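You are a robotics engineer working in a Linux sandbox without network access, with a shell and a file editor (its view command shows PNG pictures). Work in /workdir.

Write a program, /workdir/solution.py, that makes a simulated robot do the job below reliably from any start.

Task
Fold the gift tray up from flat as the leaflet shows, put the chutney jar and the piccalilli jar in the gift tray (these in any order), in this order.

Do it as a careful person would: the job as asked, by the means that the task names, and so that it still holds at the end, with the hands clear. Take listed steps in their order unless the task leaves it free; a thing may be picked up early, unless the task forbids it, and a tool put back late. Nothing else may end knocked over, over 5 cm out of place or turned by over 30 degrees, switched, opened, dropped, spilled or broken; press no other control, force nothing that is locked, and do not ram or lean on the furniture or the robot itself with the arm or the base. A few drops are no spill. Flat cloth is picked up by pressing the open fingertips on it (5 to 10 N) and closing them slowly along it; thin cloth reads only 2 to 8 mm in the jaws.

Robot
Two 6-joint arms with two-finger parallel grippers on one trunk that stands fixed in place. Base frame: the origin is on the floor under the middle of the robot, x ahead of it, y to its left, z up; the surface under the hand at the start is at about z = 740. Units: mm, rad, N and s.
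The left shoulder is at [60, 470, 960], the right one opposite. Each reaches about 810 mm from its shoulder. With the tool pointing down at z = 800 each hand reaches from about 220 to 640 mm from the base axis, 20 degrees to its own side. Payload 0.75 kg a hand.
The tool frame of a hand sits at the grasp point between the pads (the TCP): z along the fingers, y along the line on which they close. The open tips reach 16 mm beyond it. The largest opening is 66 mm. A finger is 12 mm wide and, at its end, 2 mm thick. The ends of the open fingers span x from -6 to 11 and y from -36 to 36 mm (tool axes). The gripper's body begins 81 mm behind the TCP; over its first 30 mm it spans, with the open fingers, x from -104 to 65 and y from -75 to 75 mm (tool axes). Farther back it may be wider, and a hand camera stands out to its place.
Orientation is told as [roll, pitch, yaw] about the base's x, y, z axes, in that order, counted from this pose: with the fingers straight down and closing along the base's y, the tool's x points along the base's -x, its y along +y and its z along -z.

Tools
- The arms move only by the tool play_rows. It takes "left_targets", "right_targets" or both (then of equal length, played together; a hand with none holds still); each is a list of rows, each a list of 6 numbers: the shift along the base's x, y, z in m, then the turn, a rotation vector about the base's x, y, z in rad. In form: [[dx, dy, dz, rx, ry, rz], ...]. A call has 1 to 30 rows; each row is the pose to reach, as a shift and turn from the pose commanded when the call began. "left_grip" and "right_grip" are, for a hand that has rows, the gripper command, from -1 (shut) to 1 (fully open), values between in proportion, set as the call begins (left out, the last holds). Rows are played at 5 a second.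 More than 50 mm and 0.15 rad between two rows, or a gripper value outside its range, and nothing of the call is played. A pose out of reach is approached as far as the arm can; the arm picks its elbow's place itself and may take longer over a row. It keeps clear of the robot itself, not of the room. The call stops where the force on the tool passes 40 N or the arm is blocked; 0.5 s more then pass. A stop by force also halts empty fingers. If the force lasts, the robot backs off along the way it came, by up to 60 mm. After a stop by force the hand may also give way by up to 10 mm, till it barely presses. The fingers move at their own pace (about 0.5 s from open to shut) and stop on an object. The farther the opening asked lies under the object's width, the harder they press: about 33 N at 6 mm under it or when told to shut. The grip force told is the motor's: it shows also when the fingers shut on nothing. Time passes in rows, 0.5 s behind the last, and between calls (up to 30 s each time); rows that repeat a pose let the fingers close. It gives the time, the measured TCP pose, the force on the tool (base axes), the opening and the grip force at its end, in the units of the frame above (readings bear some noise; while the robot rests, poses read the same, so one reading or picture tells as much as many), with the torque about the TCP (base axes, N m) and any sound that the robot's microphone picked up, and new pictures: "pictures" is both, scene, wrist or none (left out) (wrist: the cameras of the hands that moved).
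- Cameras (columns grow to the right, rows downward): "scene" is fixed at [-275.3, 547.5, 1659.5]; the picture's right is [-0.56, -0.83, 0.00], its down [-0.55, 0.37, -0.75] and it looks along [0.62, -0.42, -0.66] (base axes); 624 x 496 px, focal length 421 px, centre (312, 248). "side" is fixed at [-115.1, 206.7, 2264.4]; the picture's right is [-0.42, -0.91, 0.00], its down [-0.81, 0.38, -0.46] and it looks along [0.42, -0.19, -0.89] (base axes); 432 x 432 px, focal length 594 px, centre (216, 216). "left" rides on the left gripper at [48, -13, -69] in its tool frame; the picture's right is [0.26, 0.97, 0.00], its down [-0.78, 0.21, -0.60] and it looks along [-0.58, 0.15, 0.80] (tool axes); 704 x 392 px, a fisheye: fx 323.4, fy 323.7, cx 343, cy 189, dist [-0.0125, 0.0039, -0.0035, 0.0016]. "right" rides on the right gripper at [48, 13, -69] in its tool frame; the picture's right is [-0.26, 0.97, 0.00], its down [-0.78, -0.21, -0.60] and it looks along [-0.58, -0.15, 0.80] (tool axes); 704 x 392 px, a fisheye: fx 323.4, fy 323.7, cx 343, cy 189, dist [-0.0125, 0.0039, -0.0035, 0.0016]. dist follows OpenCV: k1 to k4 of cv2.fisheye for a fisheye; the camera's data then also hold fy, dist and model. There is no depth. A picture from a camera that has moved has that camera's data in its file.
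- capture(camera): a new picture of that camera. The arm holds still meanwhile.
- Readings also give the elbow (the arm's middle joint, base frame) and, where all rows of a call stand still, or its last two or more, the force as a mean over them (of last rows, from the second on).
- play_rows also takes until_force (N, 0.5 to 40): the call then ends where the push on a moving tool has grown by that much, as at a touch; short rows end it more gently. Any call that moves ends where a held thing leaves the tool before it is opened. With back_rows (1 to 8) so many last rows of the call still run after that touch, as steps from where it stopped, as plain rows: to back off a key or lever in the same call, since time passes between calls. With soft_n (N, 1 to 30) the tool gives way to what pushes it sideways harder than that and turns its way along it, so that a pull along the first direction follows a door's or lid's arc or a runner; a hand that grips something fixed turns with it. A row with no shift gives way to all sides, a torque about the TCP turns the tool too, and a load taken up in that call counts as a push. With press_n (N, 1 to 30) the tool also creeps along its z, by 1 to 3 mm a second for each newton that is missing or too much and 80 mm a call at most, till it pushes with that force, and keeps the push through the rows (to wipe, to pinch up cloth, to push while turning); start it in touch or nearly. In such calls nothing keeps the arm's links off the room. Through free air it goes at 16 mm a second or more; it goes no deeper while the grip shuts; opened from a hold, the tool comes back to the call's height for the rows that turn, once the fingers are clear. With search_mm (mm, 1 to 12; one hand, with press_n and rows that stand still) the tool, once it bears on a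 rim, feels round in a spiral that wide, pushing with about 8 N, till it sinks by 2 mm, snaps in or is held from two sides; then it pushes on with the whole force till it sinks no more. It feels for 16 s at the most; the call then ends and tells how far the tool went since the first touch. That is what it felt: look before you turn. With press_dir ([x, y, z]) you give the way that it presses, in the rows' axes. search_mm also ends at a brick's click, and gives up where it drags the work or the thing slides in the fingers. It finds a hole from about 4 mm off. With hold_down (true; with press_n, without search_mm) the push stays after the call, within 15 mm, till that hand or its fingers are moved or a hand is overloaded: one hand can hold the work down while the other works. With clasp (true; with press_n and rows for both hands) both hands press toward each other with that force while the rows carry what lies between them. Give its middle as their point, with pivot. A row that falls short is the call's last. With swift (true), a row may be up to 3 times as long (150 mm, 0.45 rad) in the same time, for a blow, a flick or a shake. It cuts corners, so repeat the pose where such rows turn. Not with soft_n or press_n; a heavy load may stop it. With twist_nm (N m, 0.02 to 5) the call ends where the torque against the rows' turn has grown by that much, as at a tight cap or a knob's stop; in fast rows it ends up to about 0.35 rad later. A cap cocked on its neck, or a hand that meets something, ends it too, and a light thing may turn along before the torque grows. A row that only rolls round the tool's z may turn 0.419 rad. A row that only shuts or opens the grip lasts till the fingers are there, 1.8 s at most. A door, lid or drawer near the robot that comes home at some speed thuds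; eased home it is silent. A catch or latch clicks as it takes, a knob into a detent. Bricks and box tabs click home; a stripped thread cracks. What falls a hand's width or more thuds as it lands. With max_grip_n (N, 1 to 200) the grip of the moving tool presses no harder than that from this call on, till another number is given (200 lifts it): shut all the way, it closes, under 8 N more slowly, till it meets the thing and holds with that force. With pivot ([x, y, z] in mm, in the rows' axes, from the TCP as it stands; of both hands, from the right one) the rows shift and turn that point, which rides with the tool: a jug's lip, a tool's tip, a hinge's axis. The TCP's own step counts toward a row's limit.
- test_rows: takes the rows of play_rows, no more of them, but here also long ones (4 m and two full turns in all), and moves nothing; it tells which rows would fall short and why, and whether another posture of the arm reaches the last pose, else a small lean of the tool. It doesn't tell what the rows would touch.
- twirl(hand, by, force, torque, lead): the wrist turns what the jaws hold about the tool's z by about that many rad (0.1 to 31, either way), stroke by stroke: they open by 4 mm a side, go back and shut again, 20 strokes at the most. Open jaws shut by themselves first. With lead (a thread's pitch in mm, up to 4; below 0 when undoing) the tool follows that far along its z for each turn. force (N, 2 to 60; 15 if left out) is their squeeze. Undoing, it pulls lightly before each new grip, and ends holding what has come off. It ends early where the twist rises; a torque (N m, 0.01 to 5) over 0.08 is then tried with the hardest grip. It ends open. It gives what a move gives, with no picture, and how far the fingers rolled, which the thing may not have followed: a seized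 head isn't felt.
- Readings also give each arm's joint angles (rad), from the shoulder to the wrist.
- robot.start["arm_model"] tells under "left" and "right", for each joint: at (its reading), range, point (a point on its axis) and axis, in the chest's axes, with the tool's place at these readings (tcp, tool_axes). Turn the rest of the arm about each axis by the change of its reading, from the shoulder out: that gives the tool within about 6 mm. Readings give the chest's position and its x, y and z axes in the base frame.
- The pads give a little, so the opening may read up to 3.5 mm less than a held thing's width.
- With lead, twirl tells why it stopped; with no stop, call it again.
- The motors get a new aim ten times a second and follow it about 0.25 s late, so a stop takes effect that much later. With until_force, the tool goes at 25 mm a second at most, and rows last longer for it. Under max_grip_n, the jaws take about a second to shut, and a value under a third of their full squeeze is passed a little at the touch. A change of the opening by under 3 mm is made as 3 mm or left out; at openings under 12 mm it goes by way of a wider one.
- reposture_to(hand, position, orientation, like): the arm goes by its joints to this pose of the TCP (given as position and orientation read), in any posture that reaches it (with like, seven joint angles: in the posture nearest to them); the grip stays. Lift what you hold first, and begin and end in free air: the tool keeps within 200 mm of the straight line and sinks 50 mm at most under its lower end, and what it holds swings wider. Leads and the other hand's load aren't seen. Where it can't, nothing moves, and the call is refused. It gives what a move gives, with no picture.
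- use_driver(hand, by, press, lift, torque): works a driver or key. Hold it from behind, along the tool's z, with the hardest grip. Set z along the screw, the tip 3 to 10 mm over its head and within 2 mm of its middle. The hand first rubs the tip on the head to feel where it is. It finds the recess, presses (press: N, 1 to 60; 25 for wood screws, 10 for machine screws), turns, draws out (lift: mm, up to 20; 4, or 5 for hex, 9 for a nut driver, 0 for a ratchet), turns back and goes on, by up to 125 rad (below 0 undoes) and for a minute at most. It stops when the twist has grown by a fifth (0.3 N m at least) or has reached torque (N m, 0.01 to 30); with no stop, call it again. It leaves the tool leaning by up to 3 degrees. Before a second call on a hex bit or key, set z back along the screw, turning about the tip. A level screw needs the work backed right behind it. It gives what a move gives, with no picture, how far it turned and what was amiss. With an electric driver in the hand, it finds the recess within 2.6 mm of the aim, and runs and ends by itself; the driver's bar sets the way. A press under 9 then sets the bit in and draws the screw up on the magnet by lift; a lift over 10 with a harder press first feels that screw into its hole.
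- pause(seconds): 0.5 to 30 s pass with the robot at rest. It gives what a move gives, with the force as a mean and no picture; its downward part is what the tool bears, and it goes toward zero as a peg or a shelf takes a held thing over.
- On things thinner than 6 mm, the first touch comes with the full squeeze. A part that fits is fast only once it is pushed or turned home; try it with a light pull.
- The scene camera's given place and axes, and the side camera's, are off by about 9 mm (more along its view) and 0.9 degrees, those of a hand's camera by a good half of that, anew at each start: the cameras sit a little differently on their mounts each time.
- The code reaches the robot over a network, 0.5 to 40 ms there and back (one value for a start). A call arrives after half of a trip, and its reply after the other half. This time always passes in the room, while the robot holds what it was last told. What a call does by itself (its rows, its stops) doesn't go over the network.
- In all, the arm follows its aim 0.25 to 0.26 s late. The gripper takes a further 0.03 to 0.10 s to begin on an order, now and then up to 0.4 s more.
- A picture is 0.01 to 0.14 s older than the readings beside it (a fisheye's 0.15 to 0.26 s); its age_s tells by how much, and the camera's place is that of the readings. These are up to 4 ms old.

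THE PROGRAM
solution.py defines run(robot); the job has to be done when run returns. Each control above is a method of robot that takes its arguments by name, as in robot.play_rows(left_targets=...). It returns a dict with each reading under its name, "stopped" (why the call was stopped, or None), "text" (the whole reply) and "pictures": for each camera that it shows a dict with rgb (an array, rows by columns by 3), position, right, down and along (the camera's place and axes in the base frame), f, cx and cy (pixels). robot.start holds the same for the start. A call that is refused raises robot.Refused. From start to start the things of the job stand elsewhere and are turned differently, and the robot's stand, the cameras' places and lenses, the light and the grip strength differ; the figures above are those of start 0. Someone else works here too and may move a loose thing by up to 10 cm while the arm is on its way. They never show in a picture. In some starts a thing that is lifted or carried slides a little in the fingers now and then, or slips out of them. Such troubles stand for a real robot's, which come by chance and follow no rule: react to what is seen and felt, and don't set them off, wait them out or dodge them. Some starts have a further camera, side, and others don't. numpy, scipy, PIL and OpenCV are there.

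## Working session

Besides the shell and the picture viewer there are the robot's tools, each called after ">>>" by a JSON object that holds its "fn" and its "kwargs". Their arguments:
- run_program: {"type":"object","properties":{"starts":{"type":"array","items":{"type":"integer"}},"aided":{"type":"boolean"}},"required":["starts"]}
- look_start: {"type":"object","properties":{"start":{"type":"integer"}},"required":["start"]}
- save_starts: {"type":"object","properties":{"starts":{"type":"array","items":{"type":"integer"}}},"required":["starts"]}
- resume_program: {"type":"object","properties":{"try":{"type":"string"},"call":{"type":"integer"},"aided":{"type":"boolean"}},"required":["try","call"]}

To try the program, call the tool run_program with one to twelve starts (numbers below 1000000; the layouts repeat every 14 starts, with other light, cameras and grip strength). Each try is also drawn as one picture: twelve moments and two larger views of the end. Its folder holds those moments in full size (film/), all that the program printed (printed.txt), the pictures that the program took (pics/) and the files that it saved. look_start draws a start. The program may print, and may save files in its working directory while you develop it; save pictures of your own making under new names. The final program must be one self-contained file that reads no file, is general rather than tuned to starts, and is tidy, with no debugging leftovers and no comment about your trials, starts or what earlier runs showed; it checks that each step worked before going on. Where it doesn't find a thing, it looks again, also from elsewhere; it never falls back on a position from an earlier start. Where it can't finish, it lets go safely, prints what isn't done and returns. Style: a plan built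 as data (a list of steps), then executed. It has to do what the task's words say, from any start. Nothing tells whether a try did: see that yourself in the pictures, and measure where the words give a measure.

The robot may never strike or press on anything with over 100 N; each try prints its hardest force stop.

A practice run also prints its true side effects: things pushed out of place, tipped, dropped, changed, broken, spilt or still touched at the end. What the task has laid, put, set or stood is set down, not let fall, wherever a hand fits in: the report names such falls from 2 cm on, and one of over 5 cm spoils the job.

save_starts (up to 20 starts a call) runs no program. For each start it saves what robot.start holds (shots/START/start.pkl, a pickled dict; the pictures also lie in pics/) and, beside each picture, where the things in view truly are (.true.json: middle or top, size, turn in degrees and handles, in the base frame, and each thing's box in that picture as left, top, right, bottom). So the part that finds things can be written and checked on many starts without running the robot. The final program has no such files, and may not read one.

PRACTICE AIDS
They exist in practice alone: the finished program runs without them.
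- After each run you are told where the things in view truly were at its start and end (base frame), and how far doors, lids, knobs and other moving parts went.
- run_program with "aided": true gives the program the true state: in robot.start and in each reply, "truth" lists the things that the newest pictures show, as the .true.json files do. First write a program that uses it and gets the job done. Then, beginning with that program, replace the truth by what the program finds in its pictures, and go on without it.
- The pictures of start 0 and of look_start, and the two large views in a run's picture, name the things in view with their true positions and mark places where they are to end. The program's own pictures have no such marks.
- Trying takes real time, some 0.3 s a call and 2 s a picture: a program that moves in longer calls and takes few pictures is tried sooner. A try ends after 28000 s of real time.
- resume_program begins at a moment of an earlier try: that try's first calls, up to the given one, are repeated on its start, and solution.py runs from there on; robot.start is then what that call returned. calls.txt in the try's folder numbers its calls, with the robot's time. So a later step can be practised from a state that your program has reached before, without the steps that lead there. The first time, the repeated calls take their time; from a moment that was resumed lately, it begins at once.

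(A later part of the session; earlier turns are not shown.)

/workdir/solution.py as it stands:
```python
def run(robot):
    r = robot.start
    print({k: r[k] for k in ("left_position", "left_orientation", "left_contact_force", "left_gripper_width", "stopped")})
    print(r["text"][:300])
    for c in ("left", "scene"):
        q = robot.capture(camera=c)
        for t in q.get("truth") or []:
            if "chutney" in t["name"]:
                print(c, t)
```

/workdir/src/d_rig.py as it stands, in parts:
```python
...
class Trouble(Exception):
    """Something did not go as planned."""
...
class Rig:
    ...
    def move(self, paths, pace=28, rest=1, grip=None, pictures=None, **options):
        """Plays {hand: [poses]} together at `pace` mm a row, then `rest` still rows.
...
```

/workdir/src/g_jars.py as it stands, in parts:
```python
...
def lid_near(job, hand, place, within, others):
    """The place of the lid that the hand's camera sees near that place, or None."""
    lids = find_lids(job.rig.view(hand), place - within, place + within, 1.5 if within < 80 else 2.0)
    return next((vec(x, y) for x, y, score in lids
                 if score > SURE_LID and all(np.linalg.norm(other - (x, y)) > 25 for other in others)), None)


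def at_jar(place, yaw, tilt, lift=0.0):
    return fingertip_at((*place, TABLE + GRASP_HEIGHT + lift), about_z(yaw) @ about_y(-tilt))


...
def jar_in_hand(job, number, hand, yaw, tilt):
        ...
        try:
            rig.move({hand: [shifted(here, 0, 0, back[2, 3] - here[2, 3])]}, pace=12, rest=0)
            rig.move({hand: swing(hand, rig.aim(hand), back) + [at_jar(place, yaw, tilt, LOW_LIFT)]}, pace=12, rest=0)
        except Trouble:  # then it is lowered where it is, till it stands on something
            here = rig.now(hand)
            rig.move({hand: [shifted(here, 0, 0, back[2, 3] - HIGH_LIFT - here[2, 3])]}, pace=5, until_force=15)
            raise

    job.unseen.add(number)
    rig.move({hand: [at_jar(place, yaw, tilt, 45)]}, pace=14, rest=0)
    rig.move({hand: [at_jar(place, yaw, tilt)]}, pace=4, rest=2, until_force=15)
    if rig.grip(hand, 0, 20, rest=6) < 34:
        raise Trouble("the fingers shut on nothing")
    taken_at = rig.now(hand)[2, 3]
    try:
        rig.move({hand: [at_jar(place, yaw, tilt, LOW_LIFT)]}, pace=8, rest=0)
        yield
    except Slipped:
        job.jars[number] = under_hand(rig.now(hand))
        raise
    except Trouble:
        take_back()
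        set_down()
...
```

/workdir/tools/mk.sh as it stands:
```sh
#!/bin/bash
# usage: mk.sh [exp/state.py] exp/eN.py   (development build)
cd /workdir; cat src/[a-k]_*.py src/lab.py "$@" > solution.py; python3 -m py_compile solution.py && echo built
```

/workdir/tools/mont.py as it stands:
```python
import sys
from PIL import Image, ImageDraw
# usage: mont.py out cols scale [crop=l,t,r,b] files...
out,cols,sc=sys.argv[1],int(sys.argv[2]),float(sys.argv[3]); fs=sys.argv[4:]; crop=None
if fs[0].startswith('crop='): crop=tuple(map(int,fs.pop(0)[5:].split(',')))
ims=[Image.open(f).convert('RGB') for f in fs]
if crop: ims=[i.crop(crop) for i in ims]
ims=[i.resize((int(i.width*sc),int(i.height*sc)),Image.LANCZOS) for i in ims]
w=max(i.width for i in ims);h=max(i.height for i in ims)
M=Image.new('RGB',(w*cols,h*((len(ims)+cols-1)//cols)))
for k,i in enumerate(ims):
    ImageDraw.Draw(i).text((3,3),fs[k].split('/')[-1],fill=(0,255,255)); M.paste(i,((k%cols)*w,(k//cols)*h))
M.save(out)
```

>>> {"fn": "resume_program", "kwargs": {"try": "049_start126", "call": 12, "aided": true}}

```text
start 126: the program ran to its end; ended at 40 s after 2 calls; force stops 0; side effects: none; picture: runs/050_start126/film.png
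truly, at the start (base frame, mm): gift tray middle [451.0, -65.0, 741.0], turned 98.0 degrees; chutney jar middle [680.0, 243.0, 762.0], turned 179.0 degrees; gift tray inside top [447.0, -65.0, 742.0], turned 98.0 degrees; piccalilli jar middle [333.0, -403.0, 762.0], turned -117.0 degrees; gift tray left back ear middle [385.0, -182.0, 741.0], turned to 0.0 degrees (shut 90.0, open 0.0); gift tray left wall top middle [469.0, -204.0, 741.0], turned to -0.0 degrees (shut 90.0, open 0.0); gift tray left outer wall middle [466.0, -176.0, 741.0], turned to 0.0 degrees (shut 90.0, open 0.0); gift tray left inner wall middle [473.0, -232.0, 741.0], turned to -0.0 degrees (shut 90.0, open 0.0); gift tray back wall middle [370.0, -76.0, 741.0], turned to -0.0 degrees (shut 90.0, open 0.0); gift tray left front ear middle [545.0, -161.0, 741.0], turned to -0.0 degrees (shut 90.0, open 0.0); gift tray front wall middle [532.0, -54.0, 741.0], turned to -0.0 degrees (shut 90.0, open 0.0); gift tray right back ear middle [357.0, 32.0, 741.0], turned to -0.0 degrees (shut 90.0, open 0.0); gift tray right outer wall middle [436.0, 46.0, 741.0], turned to 0.0 degrees (shut 90.0, open 0.0); gift tray right wall top middle [433.0, 74.0, 741.0], turned to -0.0 degrees (shut 90.0, open 0.0); gift tray right front ear middle [517.0, 53.0, 741.0], turned to -0.0 degrees (shut 90.0, open 0.0); gift tray right inner wall middle [429.0, 102.0, 741.0], turned to -0.0 degrees (shut 90.0, open 0.0)
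truly, at the end (base frame, mm): gift tray middle [451.0, -65.0, 741.0], turned 98.0 degrees; chutney jar middle [673.0, 307.0, 762.0], turned 175.0 degrees; gift tray inside top [447.0, -65.0, 742.0], turned 98.0 degrees; piccalilli jar middle [333.0, -403.0, 762.0], turned -117.0 degrees; gift tray left back ear middle [385.0, -182.0, 741.0], turned to 0.0 degrees (shut 90.0, open 0.0); gift tray left inner wall middle [473.0, -232.0, 741.0], turned to -0.0 degrees (shut 90.0, open 0.0); gift tray left wall top middle [469.0, -204.0, 741.0], turned to -0.0 degrees (shut 90.0, open 0.0); gift tray left outer wall middle [466.0, -176.0, 741.0], turned to 0.0 degrees (shut 90.0, open 0.0); gift tray back wall middle [370.0, -76.0, 741.0], turned to -0.0 degrees (shut 90.0, open 0.0); gift tray left front ear middle [545.0, -161.0, 741.0], turned to -0.0 degrees (shut 90.0, open 0.0); gift tray right front ear middle [517.0, 53.0, 741.0], turned to -0.0 degrees (shut 90.0, open 0.0); gift tray front wall middle [532.0, -54.0, 741.0], turned to -0.0 degrees (shut 90.0, open 0.0); gift tray right inner wall middle [429.0, 102.0, 741.0], turned to -0.0 degrees (shut 90.0, open 0.0); gift tray right wall top middle [433.0, 74.0, 741.0], turned to -0.0 degrees (shut 90.0, open 0.0); gift tray right outer wall middle [436.0, 46.0, 741.0], turned to 0.0 degrees (shut 90.0, open 0.0); gift tray right back ear middle [357.0, 32.0, 741.0], turned to -0.0 degrees (shut 90.0, open 0.0)
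truly, parts that move: gift tray left back ear turns from 90 (shut) to 0 (open) degrees: 0 at the start, 0 to 0 on the way, 0 at the end; gift tray left wall top turns from 90 (shut) to 0 (open) degrees: -0 at the start, -0 to -0 on the way, -0 at the end; gift tray left outer wall turns from 90 (shut) to 0 (open) degrees: 0 at the start, 0 to 0 on the way, 0 at the end; gift tray left inner wall turns from 90 (shut) to 0 (open) degrees: -0 at the start, -0 to -0 on the way, -0 at the end; gift tray back wall turns from 90 (shut) to 0 (open) degrees: -0 at the start, -0 to -0 on the way, -0 at the end; gift tray left front ear turns from 90 (shut) to 0 (open) degrees: -0 at the start, -0 to -0 on the way, -0 at the end; gift tray front wall turns from 90 (shut) to 0 (open) degrees: -0 at the start, -0 to -0 on the way, -0 at the end; gift tray right back ear turns from 90 (shut) to 0 (open) degrees: -0 at the start, -0 to -0 on the way, -0 at the end
{'left_position': [676.9, 242.3, 803.9], 'left_orientation': [0.08, -0.58, -0.455], 'left_contact_force': [-8.1, 3.5, 1.5], 'left_gripper_width': 66.0, 'stopped': None}
time: 40.1
left_position: [676.9, 242.3, 803.9]
left_orientation: [0.08, -0.58, -0.455]
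left_contact_force: [-8.1, 3.5, 1.5]
left_ft_torque: [0.01, 0.14, 0.05]
left_gripper_width: 66.0
left_grasp_force: 0.1
left_joint angles: [0.363, 0.918, 0.0, 1.079, -0.054, 0.564, -0.033]
left_elbow: [317.1, 372.
left {'name': 'chutney jar', 'centre': [673.0, 307.0, 762.0], 'size': [43.0, 43.0, 45.0], 'yaw': 175.0, 'tilt': 0, 'foot_top_z': [740.0, 785.0]}
scene {'name': 'chutney jar', 'centre': [673.0, 307.0, 762.0], 'size': [43.0, 43.0, 45.0], 'yaw': 175.0, 'tilt': 0, 'foot_top_z': [740.0, 785.0]}
```

>>> {"fn": "resume_program", "kwargs": {"try": "049_start126", "call": 13, "aided": true}}

```text
start 126: the program ran to its end; ended at 43 s after 2 calls; force stops 0; side effects: gt red is still touched; picture: runs/051_start126/film.png
truly, at the start (base frame, mm): gift tray middle [451.0, -65.0, 741.0], turned 98.0 degrees; chutney jar middle [680.0, 243.0, 762.0], turned 179.0 degrees; gift tray inside top [447.0, -65.0, 742.0], turned 98.0 degrees; piccalilli jar middle [333.0, -403.0, 762.0], turned -117.0 degrees; gift tray left back ear middle [385.0, -182.0, 741.0], turned to 0.0 degrees (shut 90.0, open 0.0); gift tray left wall top middle [469.0, -204.0, 741.0], turned to -0.0 degrees (shut 90.0, open 0.0); gift tray left outer wall middle [466.0, -176.0, 741.0], turned to 0.0 degrees (shut 90.0, open 0.0); gift tray left inner wall middle [473.0, -232.0, 741.0], turned to -0.0 degrees (shut 90.0, open 0.0); gift tray back wall middle [370.0, -76.0, 741.0], turned to -0.0 degrees (shut 90.0, open 0.0); gift tray left front ear middle [545.0, -161.0, 741.0], turned to -0.0 degrees (shut 90.0, open 0.0); gift tray front wall middle [532.0, -54.0, 741.0], turned to -0.0 degrees (shut 90.0, open 0.0); gift tray right back ear middle [357.0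, 32.0, 741.0], turned to -0.0 degrees (shut 90.0, open 0.0); gift tray right outer wall middle [436.0, 46.0, 741.0], turned to 0.0 degrees (shut 90.0, open 0.0); gift tray right wall top middle [433.0, 74.0, 741.0], turned to -0.0 degrees (shut 90.0, open 0.0); gift tray right front ear middle [517.0, 53.0, 741.0], turned to -0.0 degrees (shut 90.0, open 0.0); gift tray right inner wall middle [429.0, 102.0, 741.0], turned to -0.0 degrees (shut 90.0, open 0.0)
truly, at the end (base frame, mm): gift tray middle [451.0, -65.0, 741.0], turned 98.0 degrees; chutney jar middle [676.0, 302.0, 770.0], turned 178.0 degrees; gift tray inside top [447.0, -65.0, 742.0], turned 98.0 degrees; piccalilli jar middle [333.0, -403.0, 762.0], turned -117.0 degrees; gift tray left back ear middle [385.0, -182.0, 741.0], turned to 0.0 degrees (shut 90.0, open 0.0); gift tray left inner wall middle [473.0, -232.0, 741.0], turned to -0.0 degrees (shut 90.0, open 0.0); gift tray left wall top middle [469.0, -204.0, 741.0], turned to -0.0 degrees (shut 90.0, open 0.0); gift tray left outer wall middle [466.0, -176.0, 741.0], turned to 0.0 degrees (shut 90.0, open 0.0); gift tray back wall middle [370.0, -76.0, 741.0], turned to -0.0 degrees (shut 90.0, open 0.0); gift tray left front ear middle [545.0, -161.0, 741.0], turned to -0.0 degrees (shut 90.0, open 0.0); gift tray right front ear middle [517.0, 53.0, 741.0], turned to -0.0 degrees (shut 90.0, open 0.0); gift tray right inner wall middle [429.0, 102.0, 741.0], turned to -0.0 degrees (shut 90.0, open 0.0); gift tray front wall middle [532.0, -54.0, 741.0], turned to -0.0 degrees (shut 90.0, open 0.0); gift tray right wall top middle [433.0, 74.0, 741.0], turned to -0.0 degrees (shut 90.0, open 0.0); gift tray right outer wall middle [436.0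, 46.0, 741.0], turned to 0.0 degrees (shut 90.0, open 0.0); gift tray right back ear middle [357.0, 32.0, 741.0], turned to -0.0 degrees (shut 90.0, open 0.0)
truly, parts that move: gift tray left back ear turns from 90 (shut) to 0 (open) degrees: 0 at the start, 0 to 0 on the way, 0 at the end; gift tray left wall top turns from 90 (shut) to 0 (open) degrees: -0 at the start, -0 to -0 on the way, -0 at the end; gift tray left outer wall turns from 90 (shut) to 0 (open) degrees: 0 at the start, 0 to 0 on the way, 0 at the end; gift tray left inner wall turns from 90 (shut) to 0 (open) degrees: -0 at the start, -0 to -0 on the way, -0 at the end; gift tray back wall turns from 90 (shut) to 0 (open) degrees: -0 at the start, -0 to -0 on the way, -0 at the end; gift tray left front ear turns from 90 (shut) to 0 (open) degrees: -0 at the start, -0 to -0 on the way, -0 at the end; gift tray front wall turns from 90 (shut) to 0 (open) degrees: -0 at the start, -0 to -0 on the way, -0 at the end; gift tray right back ear turns from 90 (shut) to 0 (open) degrees: -0 at the start, -0 to -0 on the way, -0 at the end
{'left_position': [681.0, 226.4, 775.7], 'left_orientation': [0.103, -0.616, -0.508], 'left_contact_force': [-3.9, 0.4, 8.9], 'left_gripper_width': 65.8, 'stopped': None}
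time: 43.4
left_position: [681.0, 226.4, 775.7]
left_orientation: [0.103, -0.616, -0.508]
left_contact_force: [-3.9, 0.4, 8.9]
left_mean force: [-3.86, -0.14, 9.41]
left_ft_torque: [0.41, 0.07, 0.03]
left_gripper_width: 65.8
left_grasp_force: 0.1
left_joint angles: [0.382, 0.991, 0.0, 1.052, -0.066,
left {'name': 'chutney jar', 'centre': [676.0, 302.0, 770.0], 'size': [43.0, 43.0, 45.0], 'yaw': 178.0, 'tilt': 38, 'foot_top_z': [734.0, 805.0]}
scene {'name': 'chutney jar', 'centre': [676.0, 302.0, 770.0], 'size': [43.0, 43.0, 45.0], 'yaw': 178.0, 'tilt': 38, 'foot_top_z': [734.0, 805.0]}
```

>>> {"fn": "resume_program", "kwargs": {"try": "049_start126", "call": 14, "aided": true}}

```text
start 126: the program ran to its end; ended at 47 s after 2 calls; force stops 0; side effects: none; picture: runs/052_start126/film.png
truly, at the start (base frame, mm): gift tray middle [451.0, -65.0, 741.0], turned 98.0 degrees; chutney jar middle [680.0, 243.0, 762.0], turned 179.0 degrees; gift tray inside top [447.0, -65.0, 742.0], turned 98.0 degrees; piccalilli jar middle [333.0, -403.0, 762.0], turned -117.0 degrees; gift tray left back ear middle [385.0, -182.0, 741.0], turned to 0.0 degrees (shut 90.0, open 0.0); gift tray left wall top middle [469.0, -204.0, 741.0], turned to -0.0 degrees (shut 90.0, open 0.0); gift tray left outer wall middle [466.0, -176.0, 741.0], turned to 0.0 degrees (shut 90.0, open 0.0); gift tray left inner wall middle [473.0, -232.0, 741.0], turned to -0.0 degrees (shut 90.0, open 0.0); gift tray back wall middle [370.0, -76.0, 741.0], turned to -0.0 degrees (shut 90.0, open 0.0); gift tray left front ear middle [545.0, -161.0, 741.0], turned to -0.0 degrees (shut 90.0, open 0.0); gift tray front wall middle [532.0, -54.0, 741.0], turned to -0.0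 degrees (shut 90.0, open 0.0); gift tray right back ear middle [357.0, 32.0, 741.0], turned to -0.0 degrees (shut 90.0, open 0.0); gift tray right outer wall middle [436.0, 46.0, 741.0], turned to 0.0 degrees (shut 90.0, open 0.0); gift tray right wall top middle [433.0, 74.0, 741.0], turned to -0.0 degrees (shut 90.0, open 0.0); gift tray right front ear middle [517.0, 53.0, 741.0], turned to -0.0 degrees (shut 90.0, open 0.0); gift tray right inner wall middle [429.0, 102.0, 741.0], turned to -0.0 degrees (shut 90.0, open 0.0)
truly, at the end (base frame, mm): gift tray middle [451.0, -65.0, 741.0], turned 98.0 degrees; chutney jar middle [674.0, 292.0, 762.0], turned 172.0 degrees; gift tray inside top [447.0, -65.0, 742.0], turned 98.0 degrees; piccalilli jar middle [333.0, -403.0, 762.0], turned -117.0 degrees; gift tray left back ear middle [385.0, -182.0, 741.0], turned to 0.0 degrees (shut 90.0, open 0.0); gift tray left inner wall middle [473.0, -232.0, 741.0], turned to -0.0 degrees (shut 90.0, open 0.0); gift tray left wall top middle [469.0, -204.0, 741.0], turned to -0.0 degrees (shut 90.0, open 0.0); gift tray left outer wall middle [466.0, -176.0, 741.0], turned to 0.0 degrees (shut 90.0, open 0.0); gift tray back wall middle [370.0, -76.0, 741.0], turned to -0.0 degrees (shut 90.0, open 0.0); gift tray left front ear middle [545.0, -161.0, 741.0], turned to -0.0 degrees (shut 90.0, open 0.0); gift tray right front ear middle [517.0, 53.0, 741.0], turned to -0.0 degrees (shut 90.0, open 0.0); gift tray front wall middle [532.0, -54.0, 741.0], turned to -0.0 degrees (shut 90.0, open 0.0); gift tray right inner wall middle [429.0, 102.0, 741.0], turned to -0.0 degrees (shut 90.0, open 0.0); gift tray right wall top middle [433.0, 74.0, 741.0], turned to -0.0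 degrees (shut 90.0, open 0.0); gift tray right outer wall middle [436.0, 46.0, 741.0], turned to 0.0 degrees (shut 90.0, open 0.0); gift tray right back ear middle [357.0, 32.0, 741.0], turned to -0.0 degrees (shut 90.0, open 0.0)
truly, parts that move: gift tray left back ear turns from 90 (shut) to 0 (open) degrees: 0 at the start, 0 to 0 on the way, 0 at the end; gift tray left wall top turns from 90 (shut) to 0 (open) degrees: -0 at the start, -0 to -0 on the way, -0 at the end; gift tray left outer wall turns from 90 (shut) to 0 (open) degrees: 0 at the start, 0 to 0 on the way, 0 at the end; gift tray left inner wall turns from 90 (shut) to 0 (open) degrees: -0 at the start, -0 to -0 on the way, -0 at the end; gift tray back wall turns from 90 (shut) to 0 (open) degrees: -0 at the start, -0 to -0 on the way, -0 at the end; gift tray left front ear turns from 90 (shut) to 0 (open) degrees: -0 at the start, -0 to -0 on the way, -0 at the end; gift tray front wall turns from 90 (shut) to 0 (open) degrees: -0 at the start, -0 to -0 on the way, -0 at the end; gift tray right back ear turns from 90 (shut) to 0 (open) degrees: -0 at the start, -0 to -0 on the way, -0 at the end
{'left_position': [678.7, 236.9, 762.9], 'left_orientation': [0.077, -0.592, -0.464], 'left_contact_force': [0.2, -0.2, 1.4], 'left_gripper_width': 0.0, 'stopped': None}
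time: 47.4
left_position: [678.7, 236.9, 762.9]
left_orientation: [0.077, -0.592, -0.464]
left_contact_force: [0.2, -0.2, 1.4]
left_mean force: [-1.03, -0.49, 4.65]
left_ft_torque: [0.07, 0.11, -0.04]
left_gripper_width: 0.0
left_grasp_force: 7.3
left_joint angles: [0.368, 1.004, 0.0, 1.061, -0.051,
left {'name': 'chutney jar', 'centre': [674.0, 292.0, 762.0], 'size': [43.0, 43.0, 45.0], 'yaw': 172.0, 'tilt': 90, 'foot_top_z': [737.0, 786.0]}
scene {'name': 'chutney jar', 'centre': [674.0, 292.0, 762.0], 'size': [43.0, 43.0, 45.0], 'yaw': 172.0, 'tilt': 90, 'foot_top_z': [737.0, 786.0]}
```

```bash
cd /workdir; cp keep/v049.py solution.py
sed -n 80,120p src/lab.py; cat tools/ld.py; cat tools/sum.sh; ls exp | tail -20; cat exp/k7.py; python3 tools/mont.py /tmp/m.png 2 0.9 runs/050_start126/pics/*left.png runs/051_start126/pics/*left.png; ls runs/050_start126/pics
```

```text
    if i == 1: job.card is None or 'gift tray' not in job.rig.robot.T or true_state(job)
    mark(job, str(i)); return _carry_out(job, step)
_run = run
def run(robot):
    try: _run(robot)
    except Exception: say(traceback.format_exc())
    finally:
        builtins.print(OUT[-1].strip().split('\n')[-1][:90])
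        pickle.dump((LOG, MARKS), open('log.pkl', 'wb')); open('out.txt', 'w').write('\n'.join(OUT) + '\n')
def hand_gap(A, wa, B, wb):
    best = 1e9
    for (P, w, Q, v) in ((A, wa, B, wb), (B, wb, A, wa)):
        p = carry(inverse(Q), gripper_points(P, w))[:, None]
        best = min(best, np.linalg.norm(np.maximum(np.maximum(BODY_BOXES[:, 0] - p, p - BODY_BOXES[:, 1]), 0), axis=-1).min())
    return min(best, np.linalg.norm(gripper_points(A, wa)[-56:, None] - gripper_points(B, wb)[None, -56:], axis=-1).min())
_move = Rig.move
def _checked(self, paths, *a, **kw):
    n = max(map(len, paths.values())); w = {h: (kw.get('grip') or {}).get(h, self.opening(h)) for h in HANDS}
    at = lambda h, i: paths[h][min(i, len(paths[h]) - 1)] if h in paths else self.aim(h)
    g = min(hand_gap(at('left', i), w['left'], at('right', i), w['right']) for i in range(n))
    if g < 12: say('  !! hands %.0f mm apart in call' % g, self.robot.n + 1)
    return _move(self, paths, *a, **kw)
Rig.move = _checked
import pickle,glob,sys,json,time
for f in sorted(glob.glob('/workdir/src/[a-k]_*.py')): exec(open(f).read())
np.set_printoptions(precision=1,suppress=True,linewidth=200)
def loadlog(prefix):
    d=glob.glob('/workdir/runs/%s'%prefix); assert len(d)==1,d
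    return pickle.load(open(d[0]+'/log.pkl','rb'))[0]
class FakeRobot:
    Refused=Exception
    def __init__(s,r): s.start=r
def jobat(L,n):
    """the job as it stood after call n (arms' calibration from the next entry)"""
    i=[e['n'] for e in L].index(n); e=L[i]; r=dict(e['r'])
    r['pictures']={c:{**p,'rgb':cv2.imdecode(p['rgb'],1)} for c,p in r['pictures'].items()}
    j=i
    while 'left_position' not in L[j]['r']: j-=1
    r={**L[j]['r'],**r}
    a,b,c=pickle.loads(e['state']); job=Job(FakeRobot(r)); job.__dict__.update(a)
    for h in HANDS: job.rig.arms[h].__dict__.update(b[h])
    return job
def wire(view,im,P,pts,col=(0,255,255),sc=1):
    for a,b in pts:
        q=carry(inverse(view.pose)@P,np.array(a)+(np.array(b,float)-a)*np.linspace(0,1,8)[:,None])
        if (q[:,2]>1).all(): cv2.polylines(im,[np.clip(((view.project(q)+.5)*sc-.5)*8,-1e5,1e5).astype(np.int32)],False,col,1,cv2.LINE_AA,3)
def boxedges(lo,hi):
    c=[(x,y,z) for x in(lo[0],hi[0]) for y in(lo[1],hi[1]) for z in(lo[2],hi[2])]
    return [(a,b) for a in c for b in c if a<b and sum(u!=v for u,v in zip(a,b))==1]
def pic(view,sc=1,gamma=1):
    im=(255*(view.rgb/255)**gamma).astype(np.uint8)
    return cv2.resize(im,None,fx=sc,fy=sc,interpolation=cv2.INTER_CUBIC)
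def drawcard(view,card,angles,fit=None,sc=1,im=None):
    im=pic(view,sc) if im is None else im
    for n,P in panel_poses(angles).items():
        o=np.c_[PANELS[n][3],np.ones(len(PANELS[n][3]))]; wire(view,im,card@P,list(zip(o,np.roll(o,-1,0))),sc=sc)
    if fit is not None and hasattr(fit,'shown'):
        for p in fit.shown[1]: cv2.circle(im,tuple(((p+.5)*sc).astype(int)),2,(0,255,0),-1)
    return im
def sheet(ims,cols,f='/workdir/view/a.png'):
    h=max(i.shape[0] for i in ims);w=max(i.shape[1] for i in ims)
    M=np.zeros((h*((len(ims)+cols-1)//cols),w*cols,3),np.uint8)
    for k,i in enumerate(ims): M[(k//cols)*h:(k//cols)*h+i.shape[0],(k%cols)*w:(k%cols)*w+i.shape[1]]=i
    cv2.imwrite(f,M[:,:,::-1])
#!/bin/bash
cd /workdir; for d in runs/$1*; do echo "${d#runs/} $(tail -1 $d/out.txt | cut -c4-60) :: $(grep "^P: [a-z]" $d/out.txt | sort | uniq -c | awk '$1>1' | sed 's/ *\([0-9]*\) P: /\1x /; s/lift the edge of the/pinch/; s/ on the//; s/turn a long wall to the/turn/' | tr '\n' ';')"; grep -n "^P:   \|FAIL\|Traceback" $d/out.txt | cut -c1-110 | sed 's/^/      /' | head -8; done
e15.py
e16.py
e17.py
e2.py
e3.py
e4.py
e5.py
e6.py
e7.py
e8.py
e9.py
k1.py
k2.py
k3.py
k4.py
k5.py
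k6.py
k7.py
pinch_all.txt
state.py
STOP = 19
SKIP = [True]
_mv, _tr, _hold = Rig.move, Rig.travel, Station.hold
Station.hold = lambda *a, **k: None if SKIP[0] else _hold(*a, **k)
Rig.travel = lambda *a, **k: None if SKIP[0] else _tr(*a, **k)
def _watch(self, paths, *a, **kw):
    job = self.robot.job
    if SKIP[0]:
        if kw.get('max_grip_n') == FULL_GRIP and kw.get('rest') == 4:
            SKIP[0] = False; self.reply = self.robot.start
            say({k: v for k, v in self.reply.items() if 'force' in k or 'width' in k or 'stop' in k})
            for arm in self.arms.values(): arm.restart(self.reply)
            job.card, _ = peek(job, 'at the stop')
            raise Trouble('stop')
        return
    _mv(self, paths, *a, **kw)
    peek(job, '%s %s w %.1f %s' % (list(paths), Station(job, 'right', 'end').outer_tip().round(), self.opening('right'), self.reply['left_contact_force']))
Rig.move = _watch
019_left.json
019_left.png
020_scene.json
020_scene.png
```

View /tmp/m.png

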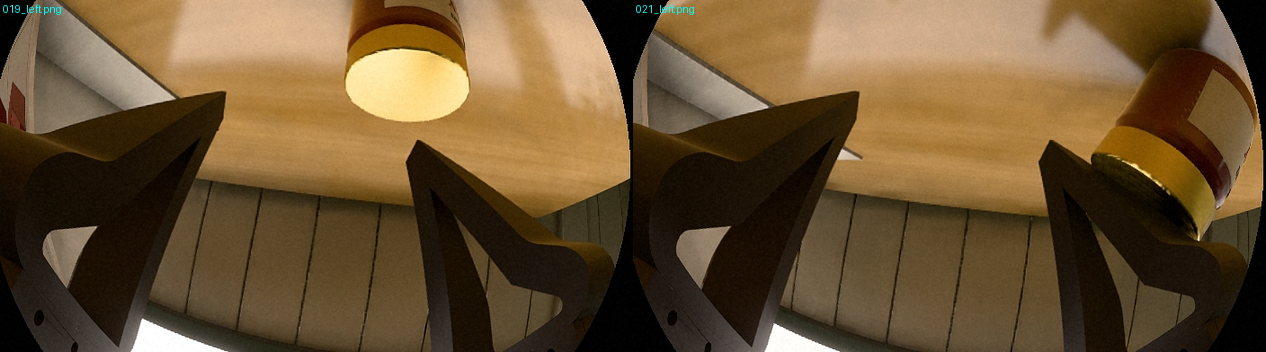

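```bash
cd /workdir; python3 - <<'E'
p='src/g_jars.py'; s=open(p).read()
old='''    job.unseen.add(number)
    rig.move({hand: [at_jar(place, yaw, tilt, 45)]}, pace=14, rest=0)
    rig.move({hand: [at_jar(place, yaw, tilt)]}, pace=4, rest=2, until_force=15)
'''
new='''    job.unseen.add(number)
    rig.move({hand: [at_jar(place, yaw, tilt, 42)]}, pace=14)
    place = lid_near(job, hand, place, 25, [])  # a finger that came down on the lid would tip the jar
    if place is None or np.linalg.norm(place - job.jars[number]) > 10:
        raise Trouble("the jar is no longer under the hand")
    rig.move({hand: [at_jar(place, yaw, tilt, lift) for lift in (36, 0)]}, pace=4, rest=2, until_force=15)
'''
assert old in s; open(p,'w').write(s.replace(old,new))
E
echo 'STOP = 4' > exp/k8.py; tools/mk.sh exp/k8.py
```

```text
built
```

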